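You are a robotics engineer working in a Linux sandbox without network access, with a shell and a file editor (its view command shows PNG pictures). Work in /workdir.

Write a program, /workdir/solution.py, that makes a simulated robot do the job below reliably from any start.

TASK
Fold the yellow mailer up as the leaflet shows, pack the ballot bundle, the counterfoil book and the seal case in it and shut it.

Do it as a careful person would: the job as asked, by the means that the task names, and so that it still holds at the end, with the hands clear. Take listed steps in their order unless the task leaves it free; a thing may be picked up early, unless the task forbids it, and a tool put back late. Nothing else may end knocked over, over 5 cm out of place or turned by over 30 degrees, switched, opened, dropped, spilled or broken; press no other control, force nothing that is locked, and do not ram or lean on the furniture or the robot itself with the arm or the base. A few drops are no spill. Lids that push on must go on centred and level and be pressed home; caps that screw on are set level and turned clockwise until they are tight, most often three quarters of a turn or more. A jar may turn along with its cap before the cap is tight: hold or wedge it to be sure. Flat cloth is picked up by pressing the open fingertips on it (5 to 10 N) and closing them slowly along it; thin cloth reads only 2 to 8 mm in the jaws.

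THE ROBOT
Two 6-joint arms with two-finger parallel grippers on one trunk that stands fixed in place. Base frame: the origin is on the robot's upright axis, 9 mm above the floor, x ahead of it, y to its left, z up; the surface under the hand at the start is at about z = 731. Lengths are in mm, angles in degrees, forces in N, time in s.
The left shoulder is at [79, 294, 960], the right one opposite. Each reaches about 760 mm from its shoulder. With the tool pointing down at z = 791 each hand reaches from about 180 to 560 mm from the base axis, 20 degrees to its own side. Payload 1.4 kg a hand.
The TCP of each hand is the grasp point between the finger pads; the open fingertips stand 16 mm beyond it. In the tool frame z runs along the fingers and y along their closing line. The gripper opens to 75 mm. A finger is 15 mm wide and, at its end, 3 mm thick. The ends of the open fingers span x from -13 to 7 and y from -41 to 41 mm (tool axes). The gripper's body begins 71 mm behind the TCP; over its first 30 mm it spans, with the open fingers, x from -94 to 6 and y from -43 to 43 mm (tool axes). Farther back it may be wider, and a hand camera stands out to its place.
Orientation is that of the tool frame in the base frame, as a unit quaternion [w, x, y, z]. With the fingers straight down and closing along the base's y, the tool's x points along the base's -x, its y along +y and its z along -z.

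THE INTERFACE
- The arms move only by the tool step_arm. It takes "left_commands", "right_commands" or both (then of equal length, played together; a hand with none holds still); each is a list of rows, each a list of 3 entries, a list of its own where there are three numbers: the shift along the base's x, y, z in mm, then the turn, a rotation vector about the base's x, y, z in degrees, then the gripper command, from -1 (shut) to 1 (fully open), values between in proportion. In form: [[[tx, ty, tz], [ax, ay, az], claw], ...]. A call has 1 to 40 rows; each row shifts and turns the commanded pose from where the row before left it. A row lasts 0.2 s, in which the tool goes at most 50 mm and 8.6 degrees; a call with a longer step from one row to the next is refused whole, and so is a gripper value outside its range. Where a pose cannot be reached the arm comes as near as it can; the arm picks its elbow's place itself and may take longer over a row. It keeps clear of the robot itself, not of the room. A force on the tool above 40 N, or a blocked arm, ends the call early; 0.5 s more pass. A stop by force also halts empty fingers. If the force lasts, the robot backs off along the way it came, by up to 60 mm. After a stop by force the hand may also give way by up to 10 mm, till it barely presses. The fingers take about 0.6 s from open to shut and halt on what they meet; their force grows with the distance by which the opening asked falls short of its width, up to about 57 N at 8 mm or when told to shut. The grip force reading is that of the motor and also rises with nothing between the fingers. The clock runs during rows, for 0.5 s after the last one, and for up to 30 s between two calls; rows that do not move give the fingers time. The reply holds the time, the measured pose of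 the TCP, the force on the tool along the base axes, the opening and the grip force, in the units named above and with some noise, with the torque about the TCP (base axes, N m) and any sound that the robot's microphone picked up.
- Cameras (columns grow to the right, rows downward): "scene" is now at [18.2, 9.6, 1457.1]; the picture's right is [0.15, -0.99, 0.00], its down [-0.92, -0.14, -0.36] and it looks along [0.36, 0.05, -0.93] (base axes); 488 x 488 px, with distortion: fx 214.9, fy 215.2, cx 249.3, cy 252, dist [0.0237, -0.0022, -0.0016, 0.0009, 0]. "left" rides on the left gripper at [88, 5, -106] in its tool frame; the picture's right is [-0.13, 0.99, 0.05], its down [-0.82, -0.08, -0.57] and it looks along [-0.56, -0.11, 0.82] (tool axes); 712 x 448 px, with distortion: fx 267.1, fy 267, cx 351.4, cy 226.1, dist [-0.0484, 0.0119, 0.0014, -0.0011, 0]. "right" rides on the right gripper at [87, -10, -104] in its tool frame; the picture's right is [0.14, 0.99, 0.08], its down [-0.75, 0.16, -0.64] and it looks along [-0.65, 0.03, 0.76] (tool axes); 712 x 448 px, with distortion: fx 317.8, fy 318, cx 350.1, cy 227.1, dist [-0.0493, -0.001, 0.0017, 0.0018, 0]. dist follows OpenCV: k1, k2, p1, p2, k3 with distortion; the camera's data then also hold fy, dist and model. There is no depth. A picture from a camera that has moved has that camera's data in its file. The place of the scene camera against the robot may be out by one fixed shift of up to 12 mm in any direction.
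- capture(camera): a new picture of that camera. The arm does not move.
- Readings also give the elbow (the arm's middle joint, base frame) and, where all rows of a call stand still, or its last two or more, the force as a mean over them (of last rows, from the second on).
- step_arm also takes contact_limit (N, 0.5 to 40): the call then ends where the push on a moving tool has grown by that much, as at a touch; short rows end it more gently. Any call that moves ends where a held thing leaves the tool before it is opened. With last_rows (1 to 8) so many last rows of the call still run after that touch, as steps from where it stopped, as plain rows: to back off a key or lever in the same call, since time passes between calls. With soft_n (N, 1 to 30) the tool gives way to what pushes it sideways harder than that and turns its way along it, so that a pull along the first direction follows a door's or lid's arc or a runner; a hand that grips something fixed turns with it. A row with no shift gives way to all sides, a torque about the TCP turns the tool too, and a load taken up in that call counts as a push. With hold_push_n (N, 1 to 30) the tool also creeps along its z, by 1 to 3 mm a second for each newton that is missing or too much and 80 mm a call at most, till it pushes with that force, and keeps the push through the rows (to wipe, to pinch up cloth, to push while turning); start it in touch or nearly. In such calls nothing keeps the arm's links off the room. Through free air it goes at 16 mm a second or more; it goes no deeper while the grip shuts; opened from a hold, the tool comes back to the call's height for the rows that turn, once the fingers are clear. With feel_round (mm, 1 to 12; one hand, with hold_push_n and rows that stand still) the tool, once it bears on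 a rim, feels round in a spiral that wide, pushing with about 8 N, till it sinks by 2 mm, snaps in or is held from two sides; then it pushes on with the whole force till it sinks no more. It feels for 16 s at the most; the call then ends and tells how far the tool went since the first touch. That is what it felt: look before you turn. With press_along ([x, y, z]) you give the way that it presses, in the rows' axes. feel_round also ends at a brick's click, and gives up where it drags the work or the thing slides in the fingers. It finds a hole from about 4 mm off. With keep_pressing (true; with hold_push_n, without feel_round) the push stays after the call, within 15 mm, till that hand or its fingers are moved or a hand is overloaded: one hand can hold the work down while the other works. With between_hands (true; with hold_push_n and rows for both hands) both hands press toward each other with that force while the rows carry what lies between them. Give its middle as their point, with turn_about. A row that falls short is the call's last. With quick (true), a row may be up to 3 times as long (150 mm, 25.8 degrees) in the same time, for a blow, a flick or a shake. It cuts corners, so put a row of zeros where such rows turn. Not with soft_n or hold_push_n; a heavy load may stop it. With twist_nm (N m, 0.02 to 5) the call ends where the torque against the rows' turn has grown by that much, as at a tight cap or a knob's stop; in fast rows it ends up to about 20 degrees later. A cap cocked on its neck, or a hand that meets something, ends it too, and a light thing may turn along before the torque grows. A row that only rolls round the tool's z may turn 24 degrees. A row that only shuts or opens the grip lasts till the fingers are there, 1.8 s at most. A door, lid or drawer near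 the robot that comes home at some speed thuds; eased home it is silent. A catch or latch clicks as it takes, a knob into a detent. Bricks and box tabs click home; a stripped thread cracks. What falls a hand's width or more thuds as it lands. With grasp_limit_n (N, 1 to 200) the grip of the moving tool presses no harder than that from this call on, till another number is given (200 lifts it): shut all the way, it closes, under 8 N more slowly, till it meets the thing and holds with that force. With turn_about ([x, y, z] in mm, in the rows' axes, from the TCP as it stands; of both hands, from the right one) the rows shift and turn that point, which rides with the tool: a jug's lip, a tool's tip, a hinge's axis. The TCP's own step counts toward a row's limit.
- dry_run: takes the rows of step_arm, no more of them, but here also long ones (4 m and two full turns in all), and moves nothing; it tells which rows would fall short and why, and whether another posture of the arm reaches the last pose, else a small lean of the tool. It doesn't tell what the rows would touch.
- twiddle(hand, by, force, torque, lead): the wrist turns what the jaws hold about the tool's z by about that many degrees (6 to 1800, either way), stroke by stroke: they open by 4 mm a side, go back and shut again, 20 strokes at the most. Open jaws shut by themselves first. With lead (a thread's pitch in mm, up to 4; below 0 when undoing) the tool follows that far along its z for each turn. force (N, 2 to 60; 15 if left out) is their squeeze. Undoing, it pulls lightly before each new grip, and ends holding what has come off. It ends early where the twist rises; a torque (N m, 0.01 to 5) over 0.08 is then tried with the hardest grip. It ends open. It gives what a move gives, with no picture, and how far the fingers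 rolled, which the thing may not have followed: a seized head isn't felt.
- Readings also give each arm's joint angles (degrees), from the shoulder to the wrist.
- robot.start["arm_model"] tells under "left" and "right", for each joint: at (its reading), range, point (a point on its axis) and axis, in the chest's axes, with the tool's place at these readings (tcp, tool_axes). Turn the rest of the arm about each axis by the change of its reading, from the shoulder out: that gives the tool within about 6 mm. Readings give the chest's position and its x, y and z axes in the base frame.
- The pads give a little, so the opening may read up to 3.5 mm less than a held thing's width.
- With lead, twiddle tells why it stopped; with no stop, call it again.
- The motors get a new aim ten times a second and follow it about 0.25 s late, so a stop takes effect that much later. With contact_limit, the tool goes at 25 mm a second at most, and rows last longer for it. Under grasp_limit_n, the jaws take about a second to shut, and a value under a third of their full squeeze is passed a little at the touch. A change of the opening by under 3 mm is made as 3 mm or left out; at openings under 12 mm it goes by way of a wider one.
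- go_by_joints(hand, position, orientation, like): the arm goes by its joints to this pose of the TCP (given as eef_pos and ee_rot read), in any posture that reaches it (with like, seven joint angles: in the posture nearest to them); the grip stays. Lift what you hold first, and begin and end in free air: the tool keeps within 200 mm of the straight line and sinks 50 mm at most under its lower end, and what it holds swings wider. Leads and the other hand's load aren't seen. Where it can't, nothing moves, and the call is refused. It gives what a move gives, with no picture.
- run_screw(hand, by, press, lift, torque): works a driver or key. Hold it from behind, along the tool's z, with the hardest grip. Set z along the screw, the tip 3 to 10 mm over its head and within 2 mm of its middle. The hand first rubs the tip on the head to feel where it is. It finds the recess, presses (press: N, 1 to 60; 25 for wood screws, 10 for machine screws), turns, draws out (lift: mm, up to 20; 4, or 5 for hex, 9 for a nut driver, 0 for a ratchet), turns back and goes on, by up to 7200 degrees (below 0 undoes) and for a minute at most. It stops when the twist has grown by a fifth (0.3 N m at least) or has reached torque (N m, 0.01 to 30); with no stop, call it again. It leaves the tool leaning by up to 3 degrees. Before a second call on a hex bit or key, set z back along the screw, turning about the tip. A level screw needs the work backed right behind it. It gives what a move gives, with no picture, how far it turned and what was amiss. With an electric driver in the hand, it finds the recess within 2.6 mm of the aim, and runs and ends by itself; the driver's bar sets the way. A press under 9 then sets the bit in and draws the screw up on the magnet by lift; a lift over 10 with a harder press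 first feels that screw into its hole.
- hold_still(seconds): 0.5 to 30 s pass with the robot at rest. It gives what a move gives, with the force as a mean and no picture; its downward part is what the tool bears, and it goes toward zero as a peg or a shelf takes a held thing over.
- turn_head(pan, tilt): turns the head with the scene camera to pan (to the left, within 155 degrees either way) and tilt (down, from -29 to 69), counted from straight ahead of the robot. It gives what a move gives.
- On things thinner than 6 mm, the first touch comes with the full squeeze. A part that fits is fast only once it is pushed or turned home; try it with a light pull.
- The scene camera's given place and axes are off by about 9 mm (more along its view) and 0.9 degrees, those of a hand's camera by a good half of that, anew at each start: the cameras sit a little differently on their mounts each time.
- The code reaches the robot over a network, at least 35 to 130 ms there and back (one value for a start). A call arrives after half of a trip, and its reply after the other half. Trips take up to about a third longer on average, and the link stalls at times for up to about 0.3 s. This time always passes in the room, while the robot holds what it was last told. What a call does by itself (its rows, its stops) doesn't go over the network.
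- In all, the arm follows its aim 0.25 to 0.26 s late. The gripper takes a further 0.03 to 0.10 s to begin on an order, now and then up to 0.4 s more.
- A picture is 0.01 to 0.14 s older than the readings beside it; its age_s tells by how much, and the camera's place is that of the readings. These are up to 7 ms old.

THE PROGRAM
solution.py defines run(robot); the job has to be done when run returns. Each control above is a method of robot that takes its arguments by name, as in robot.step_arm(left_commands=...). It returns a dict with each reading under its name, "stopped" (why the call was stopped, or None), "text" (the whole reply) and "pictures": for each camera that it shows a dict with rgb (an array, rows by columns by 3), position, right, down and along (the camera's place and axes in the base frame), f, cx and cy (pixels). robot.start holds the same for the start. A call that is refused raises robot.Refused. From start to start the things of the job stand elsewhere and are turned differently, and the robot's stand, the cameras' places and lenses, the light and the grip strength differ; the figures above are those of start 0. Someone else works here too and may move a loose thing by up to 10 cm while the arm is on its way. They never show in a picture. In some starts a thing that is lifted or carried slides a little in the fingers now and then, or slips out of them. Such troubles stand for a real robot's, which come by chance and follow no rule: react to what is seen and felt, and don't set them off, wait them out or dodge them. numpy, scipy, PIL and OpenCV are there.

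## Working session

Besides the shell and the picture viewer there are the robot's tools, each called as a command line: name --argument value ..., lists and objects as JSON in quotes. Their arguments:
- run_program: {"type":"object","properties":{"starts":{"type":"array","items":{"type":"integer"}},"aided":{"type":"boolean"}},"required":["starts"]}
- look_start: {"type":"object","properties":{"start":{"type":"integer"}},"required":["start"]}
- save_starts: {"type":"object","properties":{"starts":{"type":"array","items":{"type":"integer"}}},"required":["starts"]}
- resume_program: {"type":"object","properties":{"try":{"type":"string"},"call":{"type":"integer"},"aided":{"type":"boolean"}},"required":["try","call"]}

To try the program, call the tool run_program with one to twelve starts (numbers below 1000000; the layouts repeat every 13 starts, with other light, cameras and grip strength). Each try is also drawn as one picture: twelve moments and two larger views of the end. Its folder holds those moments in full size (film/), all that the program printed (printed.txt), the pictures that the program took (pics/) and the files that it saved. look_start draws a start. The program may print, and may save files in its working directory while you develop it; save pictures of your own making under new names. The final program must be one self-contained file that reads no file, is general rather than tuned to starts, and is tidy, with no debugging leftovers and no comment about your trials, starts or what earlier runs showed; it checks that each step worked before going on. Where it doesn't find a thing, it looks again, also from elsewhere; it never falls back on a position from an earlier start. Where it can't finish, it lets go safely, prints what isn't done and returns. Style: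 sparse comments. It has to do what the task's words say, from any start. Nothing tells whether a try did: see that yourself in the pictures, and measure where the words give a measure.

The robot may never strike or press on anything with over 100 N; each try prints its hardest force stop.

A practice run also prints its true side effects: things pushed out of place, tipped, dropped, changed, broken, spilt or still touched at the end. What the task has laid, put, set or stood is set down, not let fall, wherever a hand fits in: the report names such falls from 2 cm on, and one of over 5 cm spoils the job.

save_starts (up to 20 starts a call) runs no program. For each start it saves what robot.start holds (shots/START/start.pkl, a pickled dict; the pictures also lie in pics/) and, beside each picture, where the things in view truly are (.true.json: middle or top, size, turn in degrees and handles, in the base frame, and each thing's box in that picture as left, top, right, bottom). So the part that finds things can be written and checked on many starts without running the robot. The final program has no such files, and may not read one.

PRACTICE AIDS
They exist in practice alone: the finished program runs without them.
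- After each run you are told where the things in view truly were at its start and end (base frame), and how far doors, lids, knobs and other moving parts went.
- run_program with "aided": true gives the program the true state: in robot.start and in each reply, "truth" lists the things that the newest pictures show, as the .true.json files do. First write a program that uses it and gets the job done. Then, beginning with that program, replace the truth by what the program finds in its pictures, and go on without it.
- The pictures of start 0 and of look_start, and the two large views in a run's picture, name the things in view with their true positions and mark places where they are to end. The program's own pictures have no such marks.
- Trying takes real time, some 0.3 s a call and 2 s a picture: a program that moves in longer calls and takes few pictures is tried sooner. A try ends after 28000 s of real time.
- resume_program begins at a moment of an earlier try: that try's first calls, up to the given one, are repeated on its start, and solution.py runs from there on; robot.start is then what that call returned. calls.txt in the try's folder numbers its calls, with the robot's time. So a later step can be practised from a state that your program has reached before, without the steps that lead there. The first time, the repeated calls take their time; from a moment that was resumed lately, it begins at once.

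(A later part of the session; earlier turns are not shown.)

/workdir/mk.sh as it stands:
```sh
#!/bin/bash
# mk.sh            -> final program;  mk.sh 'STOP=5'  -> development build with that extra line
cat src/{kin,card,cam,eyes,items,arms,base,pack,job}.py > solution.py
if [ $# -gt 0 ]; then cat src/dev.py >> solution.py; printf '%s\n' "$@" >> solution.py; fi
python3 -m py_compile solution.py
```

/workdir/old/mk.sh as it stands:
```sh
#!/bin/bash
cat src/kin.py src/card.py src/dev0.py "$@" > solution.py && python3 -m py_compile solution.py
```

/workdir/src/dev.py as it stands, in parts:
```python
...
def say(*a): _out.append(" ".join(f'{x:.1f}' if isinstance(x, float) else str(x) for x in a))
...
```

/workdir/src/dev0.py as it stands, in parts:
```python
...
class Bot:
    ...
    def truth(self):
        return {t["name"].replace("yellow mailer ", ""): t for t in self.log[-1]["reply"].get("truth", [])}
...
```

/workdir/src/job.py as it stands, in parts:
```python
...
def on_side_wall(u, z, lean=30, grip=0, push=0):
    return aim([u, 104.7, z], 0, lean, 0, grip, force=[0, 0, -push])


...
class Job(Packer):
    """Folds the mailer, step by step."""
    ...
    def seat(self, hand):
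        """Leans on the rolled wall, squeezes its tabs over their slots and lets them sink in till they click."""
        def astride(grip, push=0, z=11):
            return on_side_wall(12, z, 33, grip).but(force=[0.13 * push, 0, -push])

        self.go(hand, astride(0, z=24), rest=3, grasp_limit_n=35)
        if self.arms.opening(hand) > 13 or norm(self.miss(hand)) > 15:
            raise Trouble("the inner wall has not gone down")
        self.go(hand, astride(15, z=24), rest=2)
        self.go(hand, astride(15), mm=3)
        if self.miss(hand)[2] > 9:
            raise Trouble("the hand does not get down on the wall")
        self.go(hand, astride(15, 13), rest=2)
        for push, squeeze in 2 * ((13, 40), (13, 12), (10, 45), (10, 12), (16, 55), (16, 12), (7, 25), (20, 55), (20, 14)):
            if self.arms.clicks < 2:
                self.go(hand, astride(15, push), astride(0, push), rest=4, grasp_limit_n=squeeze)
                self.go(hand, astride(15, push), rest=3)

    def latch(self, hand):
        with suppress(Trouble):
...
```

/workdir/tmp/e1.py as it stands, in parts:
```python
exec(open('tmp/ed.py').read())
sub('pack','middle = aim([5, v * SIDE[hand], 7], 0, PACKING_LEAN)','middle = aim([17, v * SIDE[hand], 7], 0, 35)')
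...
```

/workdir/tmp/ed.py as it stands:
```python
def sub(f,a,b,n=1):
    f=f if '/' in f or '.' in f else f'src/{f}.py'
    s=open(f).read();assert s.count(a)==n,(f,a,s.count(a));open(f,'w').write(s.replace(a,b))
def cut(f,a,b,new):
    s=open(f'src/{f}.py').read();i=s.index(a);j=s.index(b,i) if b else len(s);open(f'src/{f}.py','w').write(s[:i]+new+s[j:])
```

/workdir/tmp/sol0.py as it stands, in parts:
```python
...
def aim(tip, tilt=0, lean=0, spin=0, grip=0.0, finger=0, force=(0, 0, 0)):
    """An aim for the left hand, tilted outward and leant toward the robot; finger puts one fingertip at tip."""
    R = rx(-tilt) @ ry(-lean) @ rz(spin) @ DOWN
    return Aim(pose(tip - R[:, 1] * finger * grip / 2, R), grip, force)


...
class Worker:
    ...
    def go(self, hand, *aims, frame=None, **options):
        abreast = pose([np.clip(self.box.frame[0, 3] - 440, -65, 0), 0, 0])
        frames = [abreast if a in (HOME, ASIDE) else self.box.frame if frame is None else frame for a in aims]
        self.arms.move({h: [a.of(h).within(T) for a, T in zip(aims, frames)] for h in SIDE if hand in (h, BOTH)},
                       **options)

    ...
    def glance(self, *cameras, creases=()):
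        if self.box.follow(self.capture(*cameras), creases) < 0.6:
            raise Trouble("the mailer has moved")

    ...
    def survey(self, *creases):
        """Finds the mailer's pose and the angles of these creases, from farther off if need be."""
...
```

```bash
cd /workdir && for d in runs/09[13]* runs/088*; do echo "${d#runs/} $(grep -h 'roll_over [lr]\[8' $d/out.txt | sed 's/ *[0-9]* roll_over \([lr]\)\[[^]]*\]\(e\[[^]]*\]F\[[^]]*\]\).*box\(\[[^]]*\]\)/\1\2\3/; s/[lr][bf]e=[0-9]* //g' | tr '\n' '|') $(grep END $d/out.txt | grep -o '[lr]t=[0-9]*' | tr '\n' ' ')"; done | grep t=
```

```text
091_start74 le[-2 -4 0]F[-2 2 2][2 0 0] lt=46 li=60|le[0 0 -1]F[0 0 1][-3 1 2] |le[-7 4 -6]F[-3 2 2][-2 1 2] lo=85 lt=38 li=79|re[-2 0 -2]F[-2 1 3][4 3 2] rt=97 ri=11| lt=81 rt=84 
091_start75 le[-2 -5 1]F[-1 0 4][0 -4 0] lt=48 li=60|re[-3 -1 -1]F[-2 0 2][4 1 1] rt=95 ri=12| lt=82 rt=90 
091_start76 le[-1 -4 2]F[-2 1 4][2 0 0] lt=48 li=58|re[-4 -2 -3]F[-2 1 2][4 2 2] rt=97 ri=11| lt=81 rt=89 
091_start77 le[1 -3 0]F[-3 1 3][1 0 -1] lt=46 li=61|re[-4 -4 -2]F[-1 1 3][4 3 1] rt=95 ri=11| lt=88 rt=88 
093_start78 le[-2 -4 2]F[-2 1 2][3 -2 0] lt=51 li=54|re[-3 -1 -1]F[-2 2 3][4 2 1] rt=94 ri=11| lt=84 rt=86 
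093_start79 le[-2 -3 0]F[-2 2 4][0 -3 0] lt=47 li=60|re[-2 -1 -2]F[-2 1 1][4 3 1] rt=96 ri=11| lt=79 rt=88 
093_start80 le[-2 -4 1]F[-1 1 2][2 -1 0] lt=48 li=59|re[-4 -2 -3]F[0 0 2][3 1 0] rt=96 ri=11| lt=82 rt=89 
093_start81 le[-3 -4 1]F[-1 1 2][0 -1 1] lt=46 li=60|re[-4 -1 -4]F[-1 0 1][3 0 1] rt=97 ri=11| lt=80 rt=86 
093_start82 le[-2 -4 0]F[-2 1 3][2 -1 -1] lt=47 li=61|re[-3 -1 -3]F[-1 1 0][4 0 1] rt=97 ri=11| lt=84 rt=89 
093_start83 le[-2 -2 2]F[-2 2 3][1 2 0] lt=42 li=65|re[-4 -2 -1]F[-1 -1 2][5 3 1] rt=94 ri=11| lt=79 rt=86 
093_start84 le[-2 -5 0]F[-2 1 2][1 -1 0] lt=45 li=63|re[-3 0 -4]F[-3 1 2][4 2 1] rt=96 ri=11| lt=79 rt=87 
093_start85 le[-2 -4 0]F[-1 1 2][2 0 0] lt=46 li=62|re[-6 -1 -3]F[-3 2 2][3 -1 0] rt=94 ri=11| lt=82 rt=89 
093_start86 le[-3 -5 1]F[-1 2 2][3 -1 0] lt=52 li=55|re[-4 -1 -4]F[-2 1 2][4 2 1] rt=98 ri=11| lt=81 rt=87 
093_start88 le[-3 -4 1]F[-2 1 3][3 0 -1] lt=49 li=58|re[-4 -3 -1]F[-3 2 2][4 0 1] rt=93 ri=12| lt=80 rt=89 
088_start27 le[-2 -5 0]F[-3 2 3][2 -2 -1] lt=50 li=56|re[-3 -2 -3]F[-2 2 1][5 1 0] rt=96 ri=11| lt=86 rt=89 
088_start28 le[-2 -4 1]F[-2 1 4][2 0 -1] lt=48 li=59|re[-4 -1 -3]F[-2 2 1][4 2 1] rt=94 ri=12| lt=80 rt=84 
088_start30 le[-1 -4 1]F[-3 1 1][1 -1 0] lt=49 li=57|re[-4 -3 -3]F[-2 1 2][5 1 1] rt=95 ri=12| lt=86 rt=88 
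088_start42 le[-2 -4 0]F[-2 2 3][0 1 1] lt=46 li=62|re[-3 -1 -3]F[-1 2 1][3 0 1] rt=95 ri=11| lt=79 rt=85 
088_start44 le[-1 -4 2]F[-2 1 4][2 -3 -1] lt=48 li=57|re[-3 -2 -2]F[-1 0 2][4 2 1] rt=96 ri=11| lt=84 rt=84 
088_start61 le[-1 -4 -2]F[-1 1 3][2 -1 -1] lt=45 li=64|re[-6 -3 -2]F[-2 1 2][5 1 1] rt=94 ri=11| lt=81 rt=88 
```

```bash
cd /workdir && python3 tmp/tab.py 14 091_start77 088_start27 093_start82 093_start79| grep -v " r [rsl]" | cut -c1-110; grep '==' runs/093_start79/out.txt | tr '\n' ' '
```

```text
## 091_start77
405 l roll o90.2 t68.5 i111.5 v101.9 z5.0 fnan b91.0 fe90 be90 F4 g8.6 q52 tl0 
408 l seat o90.1 t67.7 i112.3 v101.9 z5.1 f86.9 b90.9 fe90 be90 F0 g8.6 q32 tl0 
409 l seat o89.7 t67.3 i107.1 v95.1 z5.6 f86.9 b90.9 fe90 be90 F-0 g14.8 q1 tl0 
410 l seat o89.8 t67.6 i107.9 v96.4 z5.4 f86.9 b88.1 fe90 be90 F6 g14.8 q1 tl0 
413 l seat o89.7 t70.3 i105.2 v96.3 z5.1 f86.9 b88.0 fe90 be90 F21 g14.8 q1 tl0 
414 l seat o90.2 t71.1 i109.0 v101.9 z4.7 f86.9 b87.5 fe90 be90 F20 g8.7 q37 tl0 
415 l seat o89.9 t69.6 i109.3 v100.5 z4.9 f86.8 b87.5 fe90 be90 F21 g14.6 q0 tl1 
416 l seat o90.1 t69.0 i109.9 v100.5 z5.0 f86.8 b87.5 fe90 be90 F23 g10.1 q14 tl0 
417 l seat o89.9 t69.5 i109.4 v100.5 z4.9 f86.8 b87.5 fe90 be90 F20 g15.0 q0 tl0 
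418 l seat o90.3 t70.2 i109.8 v101.8 z4.8 f86.8 b87.2 fe90 be90 F16 g8.7 q42 tl0 
419 l seat o89.9 t69.5 i109.4 v100.5 z4.9 f86.8 b87.2 fe90 be90 F18 g14.6 q0 tl0 
420 l seat o90.3 t68.7 i110.2 v100.5 z5.0 f86.8 b87.2 fe90 be90 F20 g10.2 q13 tl0 
421 l seat o89.9 t69.4 i109.5 v100.5 z5.0 f86.8 b87.1 fe90 be90 F16 g15.1 q0 tl0 
422 l seat o90.3 t68.6 i111.4 v101.8 z5.0 f86.8 b86.9 fe90 be90 F23 g8.6 q53 tl0 
## 088_start27
260 l roll o90.3 t71.6 i108.5 v101.9 z4.6 f87.8 b91.1 fe90 be90 F5 g8.7 q52 tl0 
263 l seat o90.0 t70.6 i109.5 v101.9 z4.8 f87.7 b91.0 fe90 be90 F-0 g8.7 q32 tl0 
264 l seat o89.6 t69.8 i103.7 v93.9 z5.4 f87.7 b90.8 fe90 be90 F1 g14.8 q1 tl0 
265 l seat o89.6 t71.1 i103.5 v95.2 z5.1 f87.7 b90.6 fe90 be90 F4 g15.1 q2 tl0 
270 l seat o89.6 t71.2 i103.5 v95.3 z5.1 f87.7 b88.3 fe90 be90 F19 g15.1 q3 tl0 
271 l seat o89.9 t71.9 i108.2 v101.9 z4.7 f87.1 b87.3 fe90 be90 F19 g8.7 q37 tl0 
272 l seat o89.6 t87.4 i92.0 v100.7 z2.9 f87.1 b87.4 fe90 be90 F18 g14.5 q0 tl1 CLICKCLICK
273 l latc o89.6 t87.4 i92.0 v100.7 z2.9 f87.3 b87.4 fe90 be90 F0 g29.6 q0 tl0 
274 l latc o89.6 t87.4 i92.0 v100.7 z2.9 fnan bnan fe90 be90 F0 g0.0 q40 tl0 
## 093_start82
254 l roll o89.9 t71.5 i108.5 v101.8 z4.7 fnan b91.1 fe90 be90 F3 g9.9 q7 tl0 
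257 l seat o90.0 t70.1 i110.0 v101.9 z4.8 f87.9 b91.0 fe90 be90 F1 g8.7 q36 tl0 
258 l seat o89.7 t67.5 i106.2 v94.2 z5.6 f87.9 b90.9 fe90 be90 F0 g14.8 q1 tl0 
259 l seat o89.8 t67.9 i107.4 v96.1 z5.4 f87.9 b87.5 fe90 be90 F4 g14.8 q1 tl0 
261 l seat o89.7 t70.5 i104.9 v96.2 z5.1 f87.9 b87.4 fe90 be90 F21 g14.8 q1 tl0 
262 l seat o90.0 t70.8 i109.3 v101.9 z4.8 f87.2 b87.0 fe90 be90 F19 g8.7 q37 tl0 
263 l seat o89.6 t85.8 i93.6 v100.7 z3.1 f87.3 b87.0 fe90 be90 F19 g14.4 q0 tl1 CLICKCLICK
264 l latc o89.6 t85.8 i93.6 v100.7 z3.1 f87.5 b87.2 fe90 be90 F-1 g29.6 q0 tl0 
265 l latc o89.6 t85.8 i93.6 v100.7 z3.1 fnan bnan fe90 benan F0 g0.0 q32 tl0 
## 093_start79
273 l roll o90.3 t73.7 i106.4 v101.8 z4.4 f88.5 b91.1 fe90 be90 F1 g8.8 q52 tl0 
276 l seat o89.9 t72.8 i107.4 v102.0 z4.6 f88.5 b90.9 fe90 be90 F0 g8.6 q31 tl0 
277 l seat o89.9 t72.1 i107.1 v100.8 z4.6 f88.5 b90.9 fe90 be90 F-0 g14.6 q0 tl0 
278 l seat o89.9 t72.0 i107.1 v100.6 z4.7 f88.5 b90.9 fe90 be90 F5 g14.8 q0 tl0 
279 l  o89.7 t80.3 i99.1 v100.8 z3.7 f88.5 b90.8 fe90 be90 F11 g14.6 q0 tl0 CLICKCLICK
281 l seat o89.8 t80.4 i99.0 v100.8 z3.7 f88.5 b90.8 fe90 be90 F17 g14.6 q0 tl0 
282 l latc o89.7 t80.4 i99.0 v100.8 z3.7 f88.5 b90.8 fe90 be90 F-1 g29.6 q0 tl0 
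283 l latc o89.7 t80.4 i99.0 v100.8 z3.7 fnan bnan fe90 be90 F-0 g0.0 q40 tl0 
== 0 call 17 t=29 == 1 call 50 t=86 == 2 call 71 t=113 == 3 call 88 t=134 == 4 call 105 t=164 == 5 call 119 t=200 == 6 call 149 t=253 == 7 call 175 t=302 == 8 call 204 t=354 == 9 call 233 t=420 == 10 call 253 t=473 == 11 call 288 t=558 == 12 call 316 t=607 == 13 call 341 t=648 == 14 call 364 t=688 == 15 call 391 t=739 == 16 call 420 t=809 == 17 call 449 t=888 == 18 call 467 t=930 == 19 call 488 t=984 
```

```bash
cd /workdir && cat > tmp/exp.py <<'E'
def _exp(self):
    hand='left'
    def show(tag): say('   ',tag,*[f"{k}={self.robot.truth[n]['now']}" for k,n in (('t','left wall top'),('i','left inner wall'),('o','left outer wall'))])
    def astride(grip, push=0, z=11, tilt=0):
        return aim([12, 104.7, z], tilt, 33, 0, grip, force=[0.13 * push, 0, -push])
    show('start')
    self.go(hand, on_side_wall(-32, 110, 33, 30), on_side_wall(4, 45, 33, 30))
    self.go(hand, on_side_wall(12, 19, 33, 30), astride(30), mm=5);show('on')
    self.go(hand, astride(30, 13), rest=3);show('13')
    self.go(hand, astride(15, 13), astride(0, 13), rest=4, grasp_limit_n=20);show('squeeze')
    self.go(hand, astride(15, 13), rest=3);show('open')
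    self.go(hand, astride(15, 18), rest=3);show('18')
    self.go(hand, on_side_wall(12, 19, 33, 15), on_side_wall(12, 19, 33, 30), on_side_wall(4, 45, 33, 30), on_side_wall(-20, 100, 33, 30), mm=8);show('off')
    self.glance('right','scene')
    for v in (104,101):
        self.go(hand, aim([0,v,90],0,30));self.go(hand, aim([0,v,75],0,30),mm=4)
        for f in (8,14,20): self.go(hand, aim([0,v,74],0,30,force=[0,0,-f]),rest=3);show(f'tip {v} {f}')
        self.go(hand, aim([0,v,74],0,30),aim([0,v,90],0,30));show('off')
    self.survey();show('end')
_steps=Job.steps
def _st(self):
    s=list(_steps(self));s.insert(13,('exp',lambda:_exp(self)));return s
Job.steps=_st
E
./mk.sh 'STOP=14' "$(cat tmp/exp.py)"
```

```text
(no output)
```

resume_program --try "093_start79" --call 316 --aided true

```text
start 79: the program ran to its end; ended at 657 s after 32 calls; force stops 0; side effects: none; picture: runs/094_start79/film.png
truly, at the start (base frame, mm): yellow mailer middle [393.0, -127.0, 732.0], turned -87.0 degrees; ballot bundle middle [598.0, 215.0, 738.0], turned 31.0 degrees; yellow mailer inside top [397.0, -127.0, 733.0], turned -87.0 degrees; counterfoil book middle [619.0, 84.0, 738.0], turned -165.0 degrees; seal case middle [498.0, -422.0, 738.0], turned -43.0 degrees; yellow mailer left inner wall middle [383.0, 97.0, 732.0], turned to 0.0 degrees (shut 90.0, open 0.0); yellow mailer left wall top middle [384.0, 58.0, 732.0], turned to 0.0 degrees (shut 90.0, open 0.0); yellow mailer left outer wall middle [386.0, 18.0, 732.0], turned to 0.0 degrees (shut 90.0, open 0.0); yellow mailer left front ear middle [285.0, 3.0, 732.0], turned to -0.0 degrees (shut 90.0, open 0.0); yellow mailer right front ear middle [298.0, -267.0, 732.0], turned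 to -0.0 degrees (shut 90.0, open 0.0); yellow mailer right outer wall middle [400.0, -272.0, 732.0], turned to -0.0 degrees (shut 90.0, open 0.0); yellow mailer front wall middle [290.0, -132.0, 732.0], turned to 0.0 degrees (shut 90.0, open 0.0); yellow mailer right wall top middle [402.0, -312.0, 732.0], turned to 0.0 degrees (shut 90.0, open 0.0); yellow mailer left back ear middle [488.0, 13.0, 732.0], turned to 0.0 degrees (shut 90.0, open 0.0); yellow mailer right inner wall middle [404.0, -351.0, 732.0], turned to 0.0 degrees (shut 90.0, open 0.0); yellow mailer right back ear middle [501.0, -257.0, 732.0], turned to 0.0 degrees (shut 90.0, open 0.0)
truly, at the end (base frame, mm): yellow mailer middle [419.0, 2.0, 732.0], turned -90.0 degrees; ballot bundle middle [601.0, 365.0, 738.0], turned 7.0 degrees; yellow mailer inside top [423.0, 2.0, 733.0], turned -90.0 degrees; counterfoil book middle [396.0, 417.0, 738.0], turned -160.0 degrees; seal case middle [498.0, -422.0, 738.0], turned -43.0 degrees; yellow mailer left wall top middle [419.0, 107.0, 805.0], turned to 93.1 degrees (shut 90.0, open 0.0); yellow mailer left lid wing middle [477.0, 126.0, 870.0], turned to 14.7 degrees (shut 90.0, open 0.0); yellow mailer right wall top middle [419.0, -103.0, 805.0], turned to 89.3 degrees (shut 90.0, open 0.0); yellow mailer left front ear middle [382.0, 107.0, 767.0], turned to 89.6 degrees (shut 90.0, open 0.0); yellow mailer right lid wing middle [483.0, -122.0, 870.0], turned to 1.3 degrees (shut 90.0, open 0.0); yellow mailer right front ear middle [382.0, -103.0, 767.0], turned to 89.6 degrees (shut 90.0, open 0.0); yellow mailer left outer wall middle [419.0, 111.0, 769.0], turned to 89.6 degrees (shut 90.0, open 0.0); yellow mailer left inner wall middle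 [419.0, 104.0, 768.0], turned to 86.3 degrees (shut 90.0, open 0.0); yellow mailer right outer wall middle [419.0, -106.0, 769.0], turned to 89.6 degrees (shut 90.0, open 0.0); yellow mailer right inner wall middle [419.0, -99.0, 769.0], turned to 90.1 degrees (shut 90.0, open 0.0); yellow mailer front wall middle [352.0, 2.0, 768.0], turned to 89.4 degrees (shut 90.0, open 0.0)
truly, parts that move: yellow mailer left inner wall turns from 90 (shut) to 0 (open) degrees: 0 at the start, 0 to 107.4 on the way, 86.3 at the end; yellow mailer left wall top turns from 90 (shut) to 0 (open) degrees: 0 at the start, -0.1 to 94.1 on the way, 93.1 at the end; yellow mailer left outer wall turns from 90 (shut) to 0 (open) degrees: 0 at the start, 0 to 90.4 on the way, 89.6 at the end; yellow mailer left front ear turns from 90 (shut) to 0 (open) degrees: -0 at the start, -72 to 171.9 on the way, 89.6 at the end; yellow mailer right front ear turns from 90 (shut) to 0 (open) degrees: -0 at the start, -72 to 171.9 on the way, 89.6 at the end; yellow mailer right outer wall turns from 90 (shut) to 0 (open) degrees: -0 at the start, -0 to 90.3 on the way, 89.6 at the end; yellow mailer front wall turns from 90 (shut) to 0 (open) degrees: 0 at the start, 0 to 159.6 on the way, 89.4 at the end; yellow mailer right wall top turns from 90 (shut) to 0 (open) degrees: 0 at the start, -0.3 to 96 on the way, 89.3 at the end
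```

```bash
cd /workdir && cut -c1-120 runs/094*/out.txt | head -60
```

```text
-- 13 exp
    start t=79.0 i=100.3 o=89.7
  317 _exp l[4 105 45]e[0 0 -3]F[-1 1 0]g30 box[0 -1 0] f=89 b=90 lfe=90 lbe=90 lo=90 lt=79 li=100 lw=16 rt=89
  318 _exp l[12 105 11]e[3 -3 2]F[0 0 1]g30 box[1 -1 0] 
    on t=79.0 i=100.3 o=89.7
  321 _exp l[12 105 11]e[0 -4 -1]F[-1 0 14]g30 box[1 -1 0] 
    13 t=79.0 i=100.3 o=89.7
  322 _exp l[12 105 11]e[-1 -4 -2]F[0 0 13]g9 box[2 -3 1] lt=84 li=96
    squeeze t=84.4 i=96.0 o=90.3
  323 _exp l[12 105 11]e[-1 -5 -2]F[0 -2 12]g15 box[2 -3 1] 
    open t=84.9 i=94.6 o=89.6
  324 _exp l[12 105 11]e[-2 -4 -4]F[0 -1 17]g15 box[2 -3 1] li=93
    18 t=86.1 i=93.3 o=89.6
  325 _exp l[-20 105 100]e[-1 0 -2]F[1 0 -1]g30 box[1 -1 0] 
    off t=86.1 i=93.3 o=89.6
 * 327 see 0.98 [413 4 0] box[-1 -2 0] tuck=5/0
  328 _exp l[0 104 90]e[0 -1 -2]F[-3 2 1]g14 box[-1 -2 0] 
  329 _exp l[0 104 75]e[-1 -1 3]F[-1 1 5]g0 box[0 -2 0] 
  331 _exp l[0 104 74]e[-2 -2 2]F[0 0 13]g0 box[0 -2 0] 
    tip 104 8 t=86.2 i=93.3 o=90.0
  333 _exp l[0 104 74]e[-4 -2 0]F[-2 1 17]g0 box[0 -2 0] 
    tip 104 14 t=86.5 i=93.0 o=90.3
  334 _exp l[0 104 74]e[-4 -2 0]F[-2 0 19]g0 box[0 -2 0] lt=88
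    tip 104 20 t=87.6 i=91.8 o=90.3
  335 _exp l[0 104 90]e[-2 0 -3]F[1 0 -1]g0 box[0 -2 0] 
    off t=87.6 i=91.9 o=89.6
  336 _exp l[0 101 90]e[0 -2 1]F[-2 1 0]g0 box[0 -2 0] 
  337 _exp l[0 101 75]e[-2 -1 2]F[-1 0 5]g0 box[0 -2 0] 
  339 _exp l[0 101 74]e[-3 -2 1]F[-1 1 14]g0 box[0 -2 0] 
    tip 101 8 t=87.6 i=91.8 o=90.3
  341 _exp l[0 101 74]e[-4 -2 -1]F[-2 0 19]g0 box[0 -2 0] lt=94 li=86
    tip 101 14 t=93.8 i=86.5 o=90.3
  342 _exp l[0 101 74]e[-5 -2 -1]F[-2 1 20]g0 box[0 -2 0] 
    tip 101 20 t=94.1 i=86.3 o=90.3
  343 _exp l[0 101 90]e[-3 -2 -2]F[1 0 -2]g0 box[0 -2 0] 
    off t=93.1 i=86.3 o=89.6
  344 survey l[-66 246 141]e[-1 1 -2]F[-2 -1 0]g0 r[-64 254 141]e[-1 1 -3]F[-3 0 0]g0 box[0 -2 0] rfe=90 ro=90 ri=90
 * 347 see 0.98 [413 3 0] box[0 -2 0]
    end t=93.1 i=86.3 o=89.6
== 13 call 348 t=656
DONE
END f=89 b=90 lfe=90 lbe=90 lo=90 lt=93 li=86 lw=15 rfe=90 rbe=90 ro=90 rt=89 ri=90 wall 54
```

```bash
cd /workdir && python3 - <<'E'
exec(open('tmp/ed.py').read())
sub('job','''        self.go(hand, astride(0, z=24), rest=3, grasp_limit_n=35)
''','''        def knead(push, squeeze):
            self.go(hand, astride(15, push), astride(0, push), rest=4, grasp_limit_n=squeeze)
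            self.go(hand, astride(15, push), rest=3)

        self.go(hand, astride(0, z=24), rest=3, grasp_limit_n=35)
''')
sub('job','''                self.go(hand, astride(15, push), astride(0, push), rest=4, grasp_limit_n=squeeze)
                self.go(hand, astride(15, push), rest=3)

    def latch''','''                knead(push, squeeze)
        if self.arms.clicks:
            knead(14, 20)
            knead(17, 20)

    def latch''')
sub('job','lets them sink in till they click','works them in till they click and are home')
E
grep -h "heard" runs/09[13]*/out.txt | sed 's/.*heard/heard/' | sort | uniq -c; ./mk.sh 'ONCE=3'; cat src/kin.py | head -132
```

```text
     28 heard: click, click']
      1 heard: thud']
"""Folds the yellow mailer, packs the three election items into it and shuts it."""
import re
from contextlib import suppress
from itertools import product

import cv2
import numpy as np
from scipy import ndimage
from scipy.spatial.transform import Rotation

SIDE = {"left": 1, "right": -1}
DOWN = np.diag([-1.0, 1.0, -1.0])
LIMITS = np.array([[-148, 173], [-88, 118], [2, 175], [-88, 88], [2, 178], [-118, 118]], float)
Q_REF = np.array([0, 0, 90, 90, 90, 0.0])
JOINT_AT = np.array([[60, 300, 919], [80, 300, 960], [80, 300, 1224],
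                     [325, 300, 1284], [325, 300, 1210], [325, 300, 1210]], float)
JOINT_AXIS = np.array([[0, 0, -1], [0, 1, 0], [0, 1, 0], [0, 1, 0], [1, 0, 0], [0, 0, 1]], float)
TCP_REF = np.array([281, 300, 1043.7])
TRUNK_EDGE = np.array([163, 0, 850.0])


def vec(*a):
    return np.array(a, float)


def norm(v):
    return np.linalg.norm(v, axis=-1)


def unit(v):
    return np.asarray(v, float) / np.maximum(norm(v), 1e-9)[..., None]


def dot(a, b):
    return np.sum(a * b, -1)


def lookup(x, *rows):
    """Interpolates in a table whose first column is x."""
    rows = np.array(rows, float)
    return [np.interp(x, rows[:, 0], column) for column in rows.T[1:]]


def rot(v):
    return cv2.Rodrigues(np.radians(np.asarray(v, float)))[0]


def rotvec(R):
    return Rotation.from_matrix(R).as_rotvec(degrees=True)


def rx(a):
    return rot([a, 0, 0])


def ry(a):
    return rot([0, a, 0])


def rz(a):
    return rot([0, 0, a])


def sin(a):
    return np.sin(np.radians(a))


def cos(a):
    return np.cos(np.radians(a))


def atan(y, x):
    return np.degrees(np.arctan2(y, x))


def wrap(a):
    return (a + 180) % 360 - 180


def pose(p=(0, 0, 0), R=None):
    T = np.eye(4)
    T[:3, 3] = p
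    if R is not None:
        T[:3, :3] = R
    return T


def heading(T):
    return atan(T[1, 0], T[0, 0])


def inv(T):
    return pose(-T[:3, :3].T @ T[:3, 3], T[:3, :3].T)


def apply(T, pts):
    return np.asarray(pts, float) @ T[:3, :3].T + T[:3, 3]


def about(point, turn):
    R = rot(turn)
    return pose(np.asarray(point, float) - R @ point, R)


def mirrored(T, side=-1):
    M = np.diag([1.0, side, 1.0, 1.0])
    return M @ T @ M


def blend(A, B, s):
    return pose(A[:3, 3] + s * (B[:3, 3] - A[:3, 3]), rot(s * rotvec(B[:3, :3] @ A[:3, :3].T)) @ A[:3, :3])


def twist(A, B):
    """The small move from pose A to pose B, as a shift and a turn about the origin."""
    D = B @ inv(A)
    return np.r_[D[:3, 3], D[2, 1], D[0, 2], D[1, 0]]


def reading(reply, hand):
    w, x, y, z = reply[hand + "_ee_rot"]
    return pose(reply[hand + "_eef_pos"], Rotation.from_quat([x, y, z, w]).as_matrix())


def links(q):
    frames, T = [], np.eye(4)
    for at, axis, a in zip(JOINT_AT, JOINT_AXIS, q - Q_REF):
        T = T @ about(at, axis * a)
        frames.append(T)
    return frames
```

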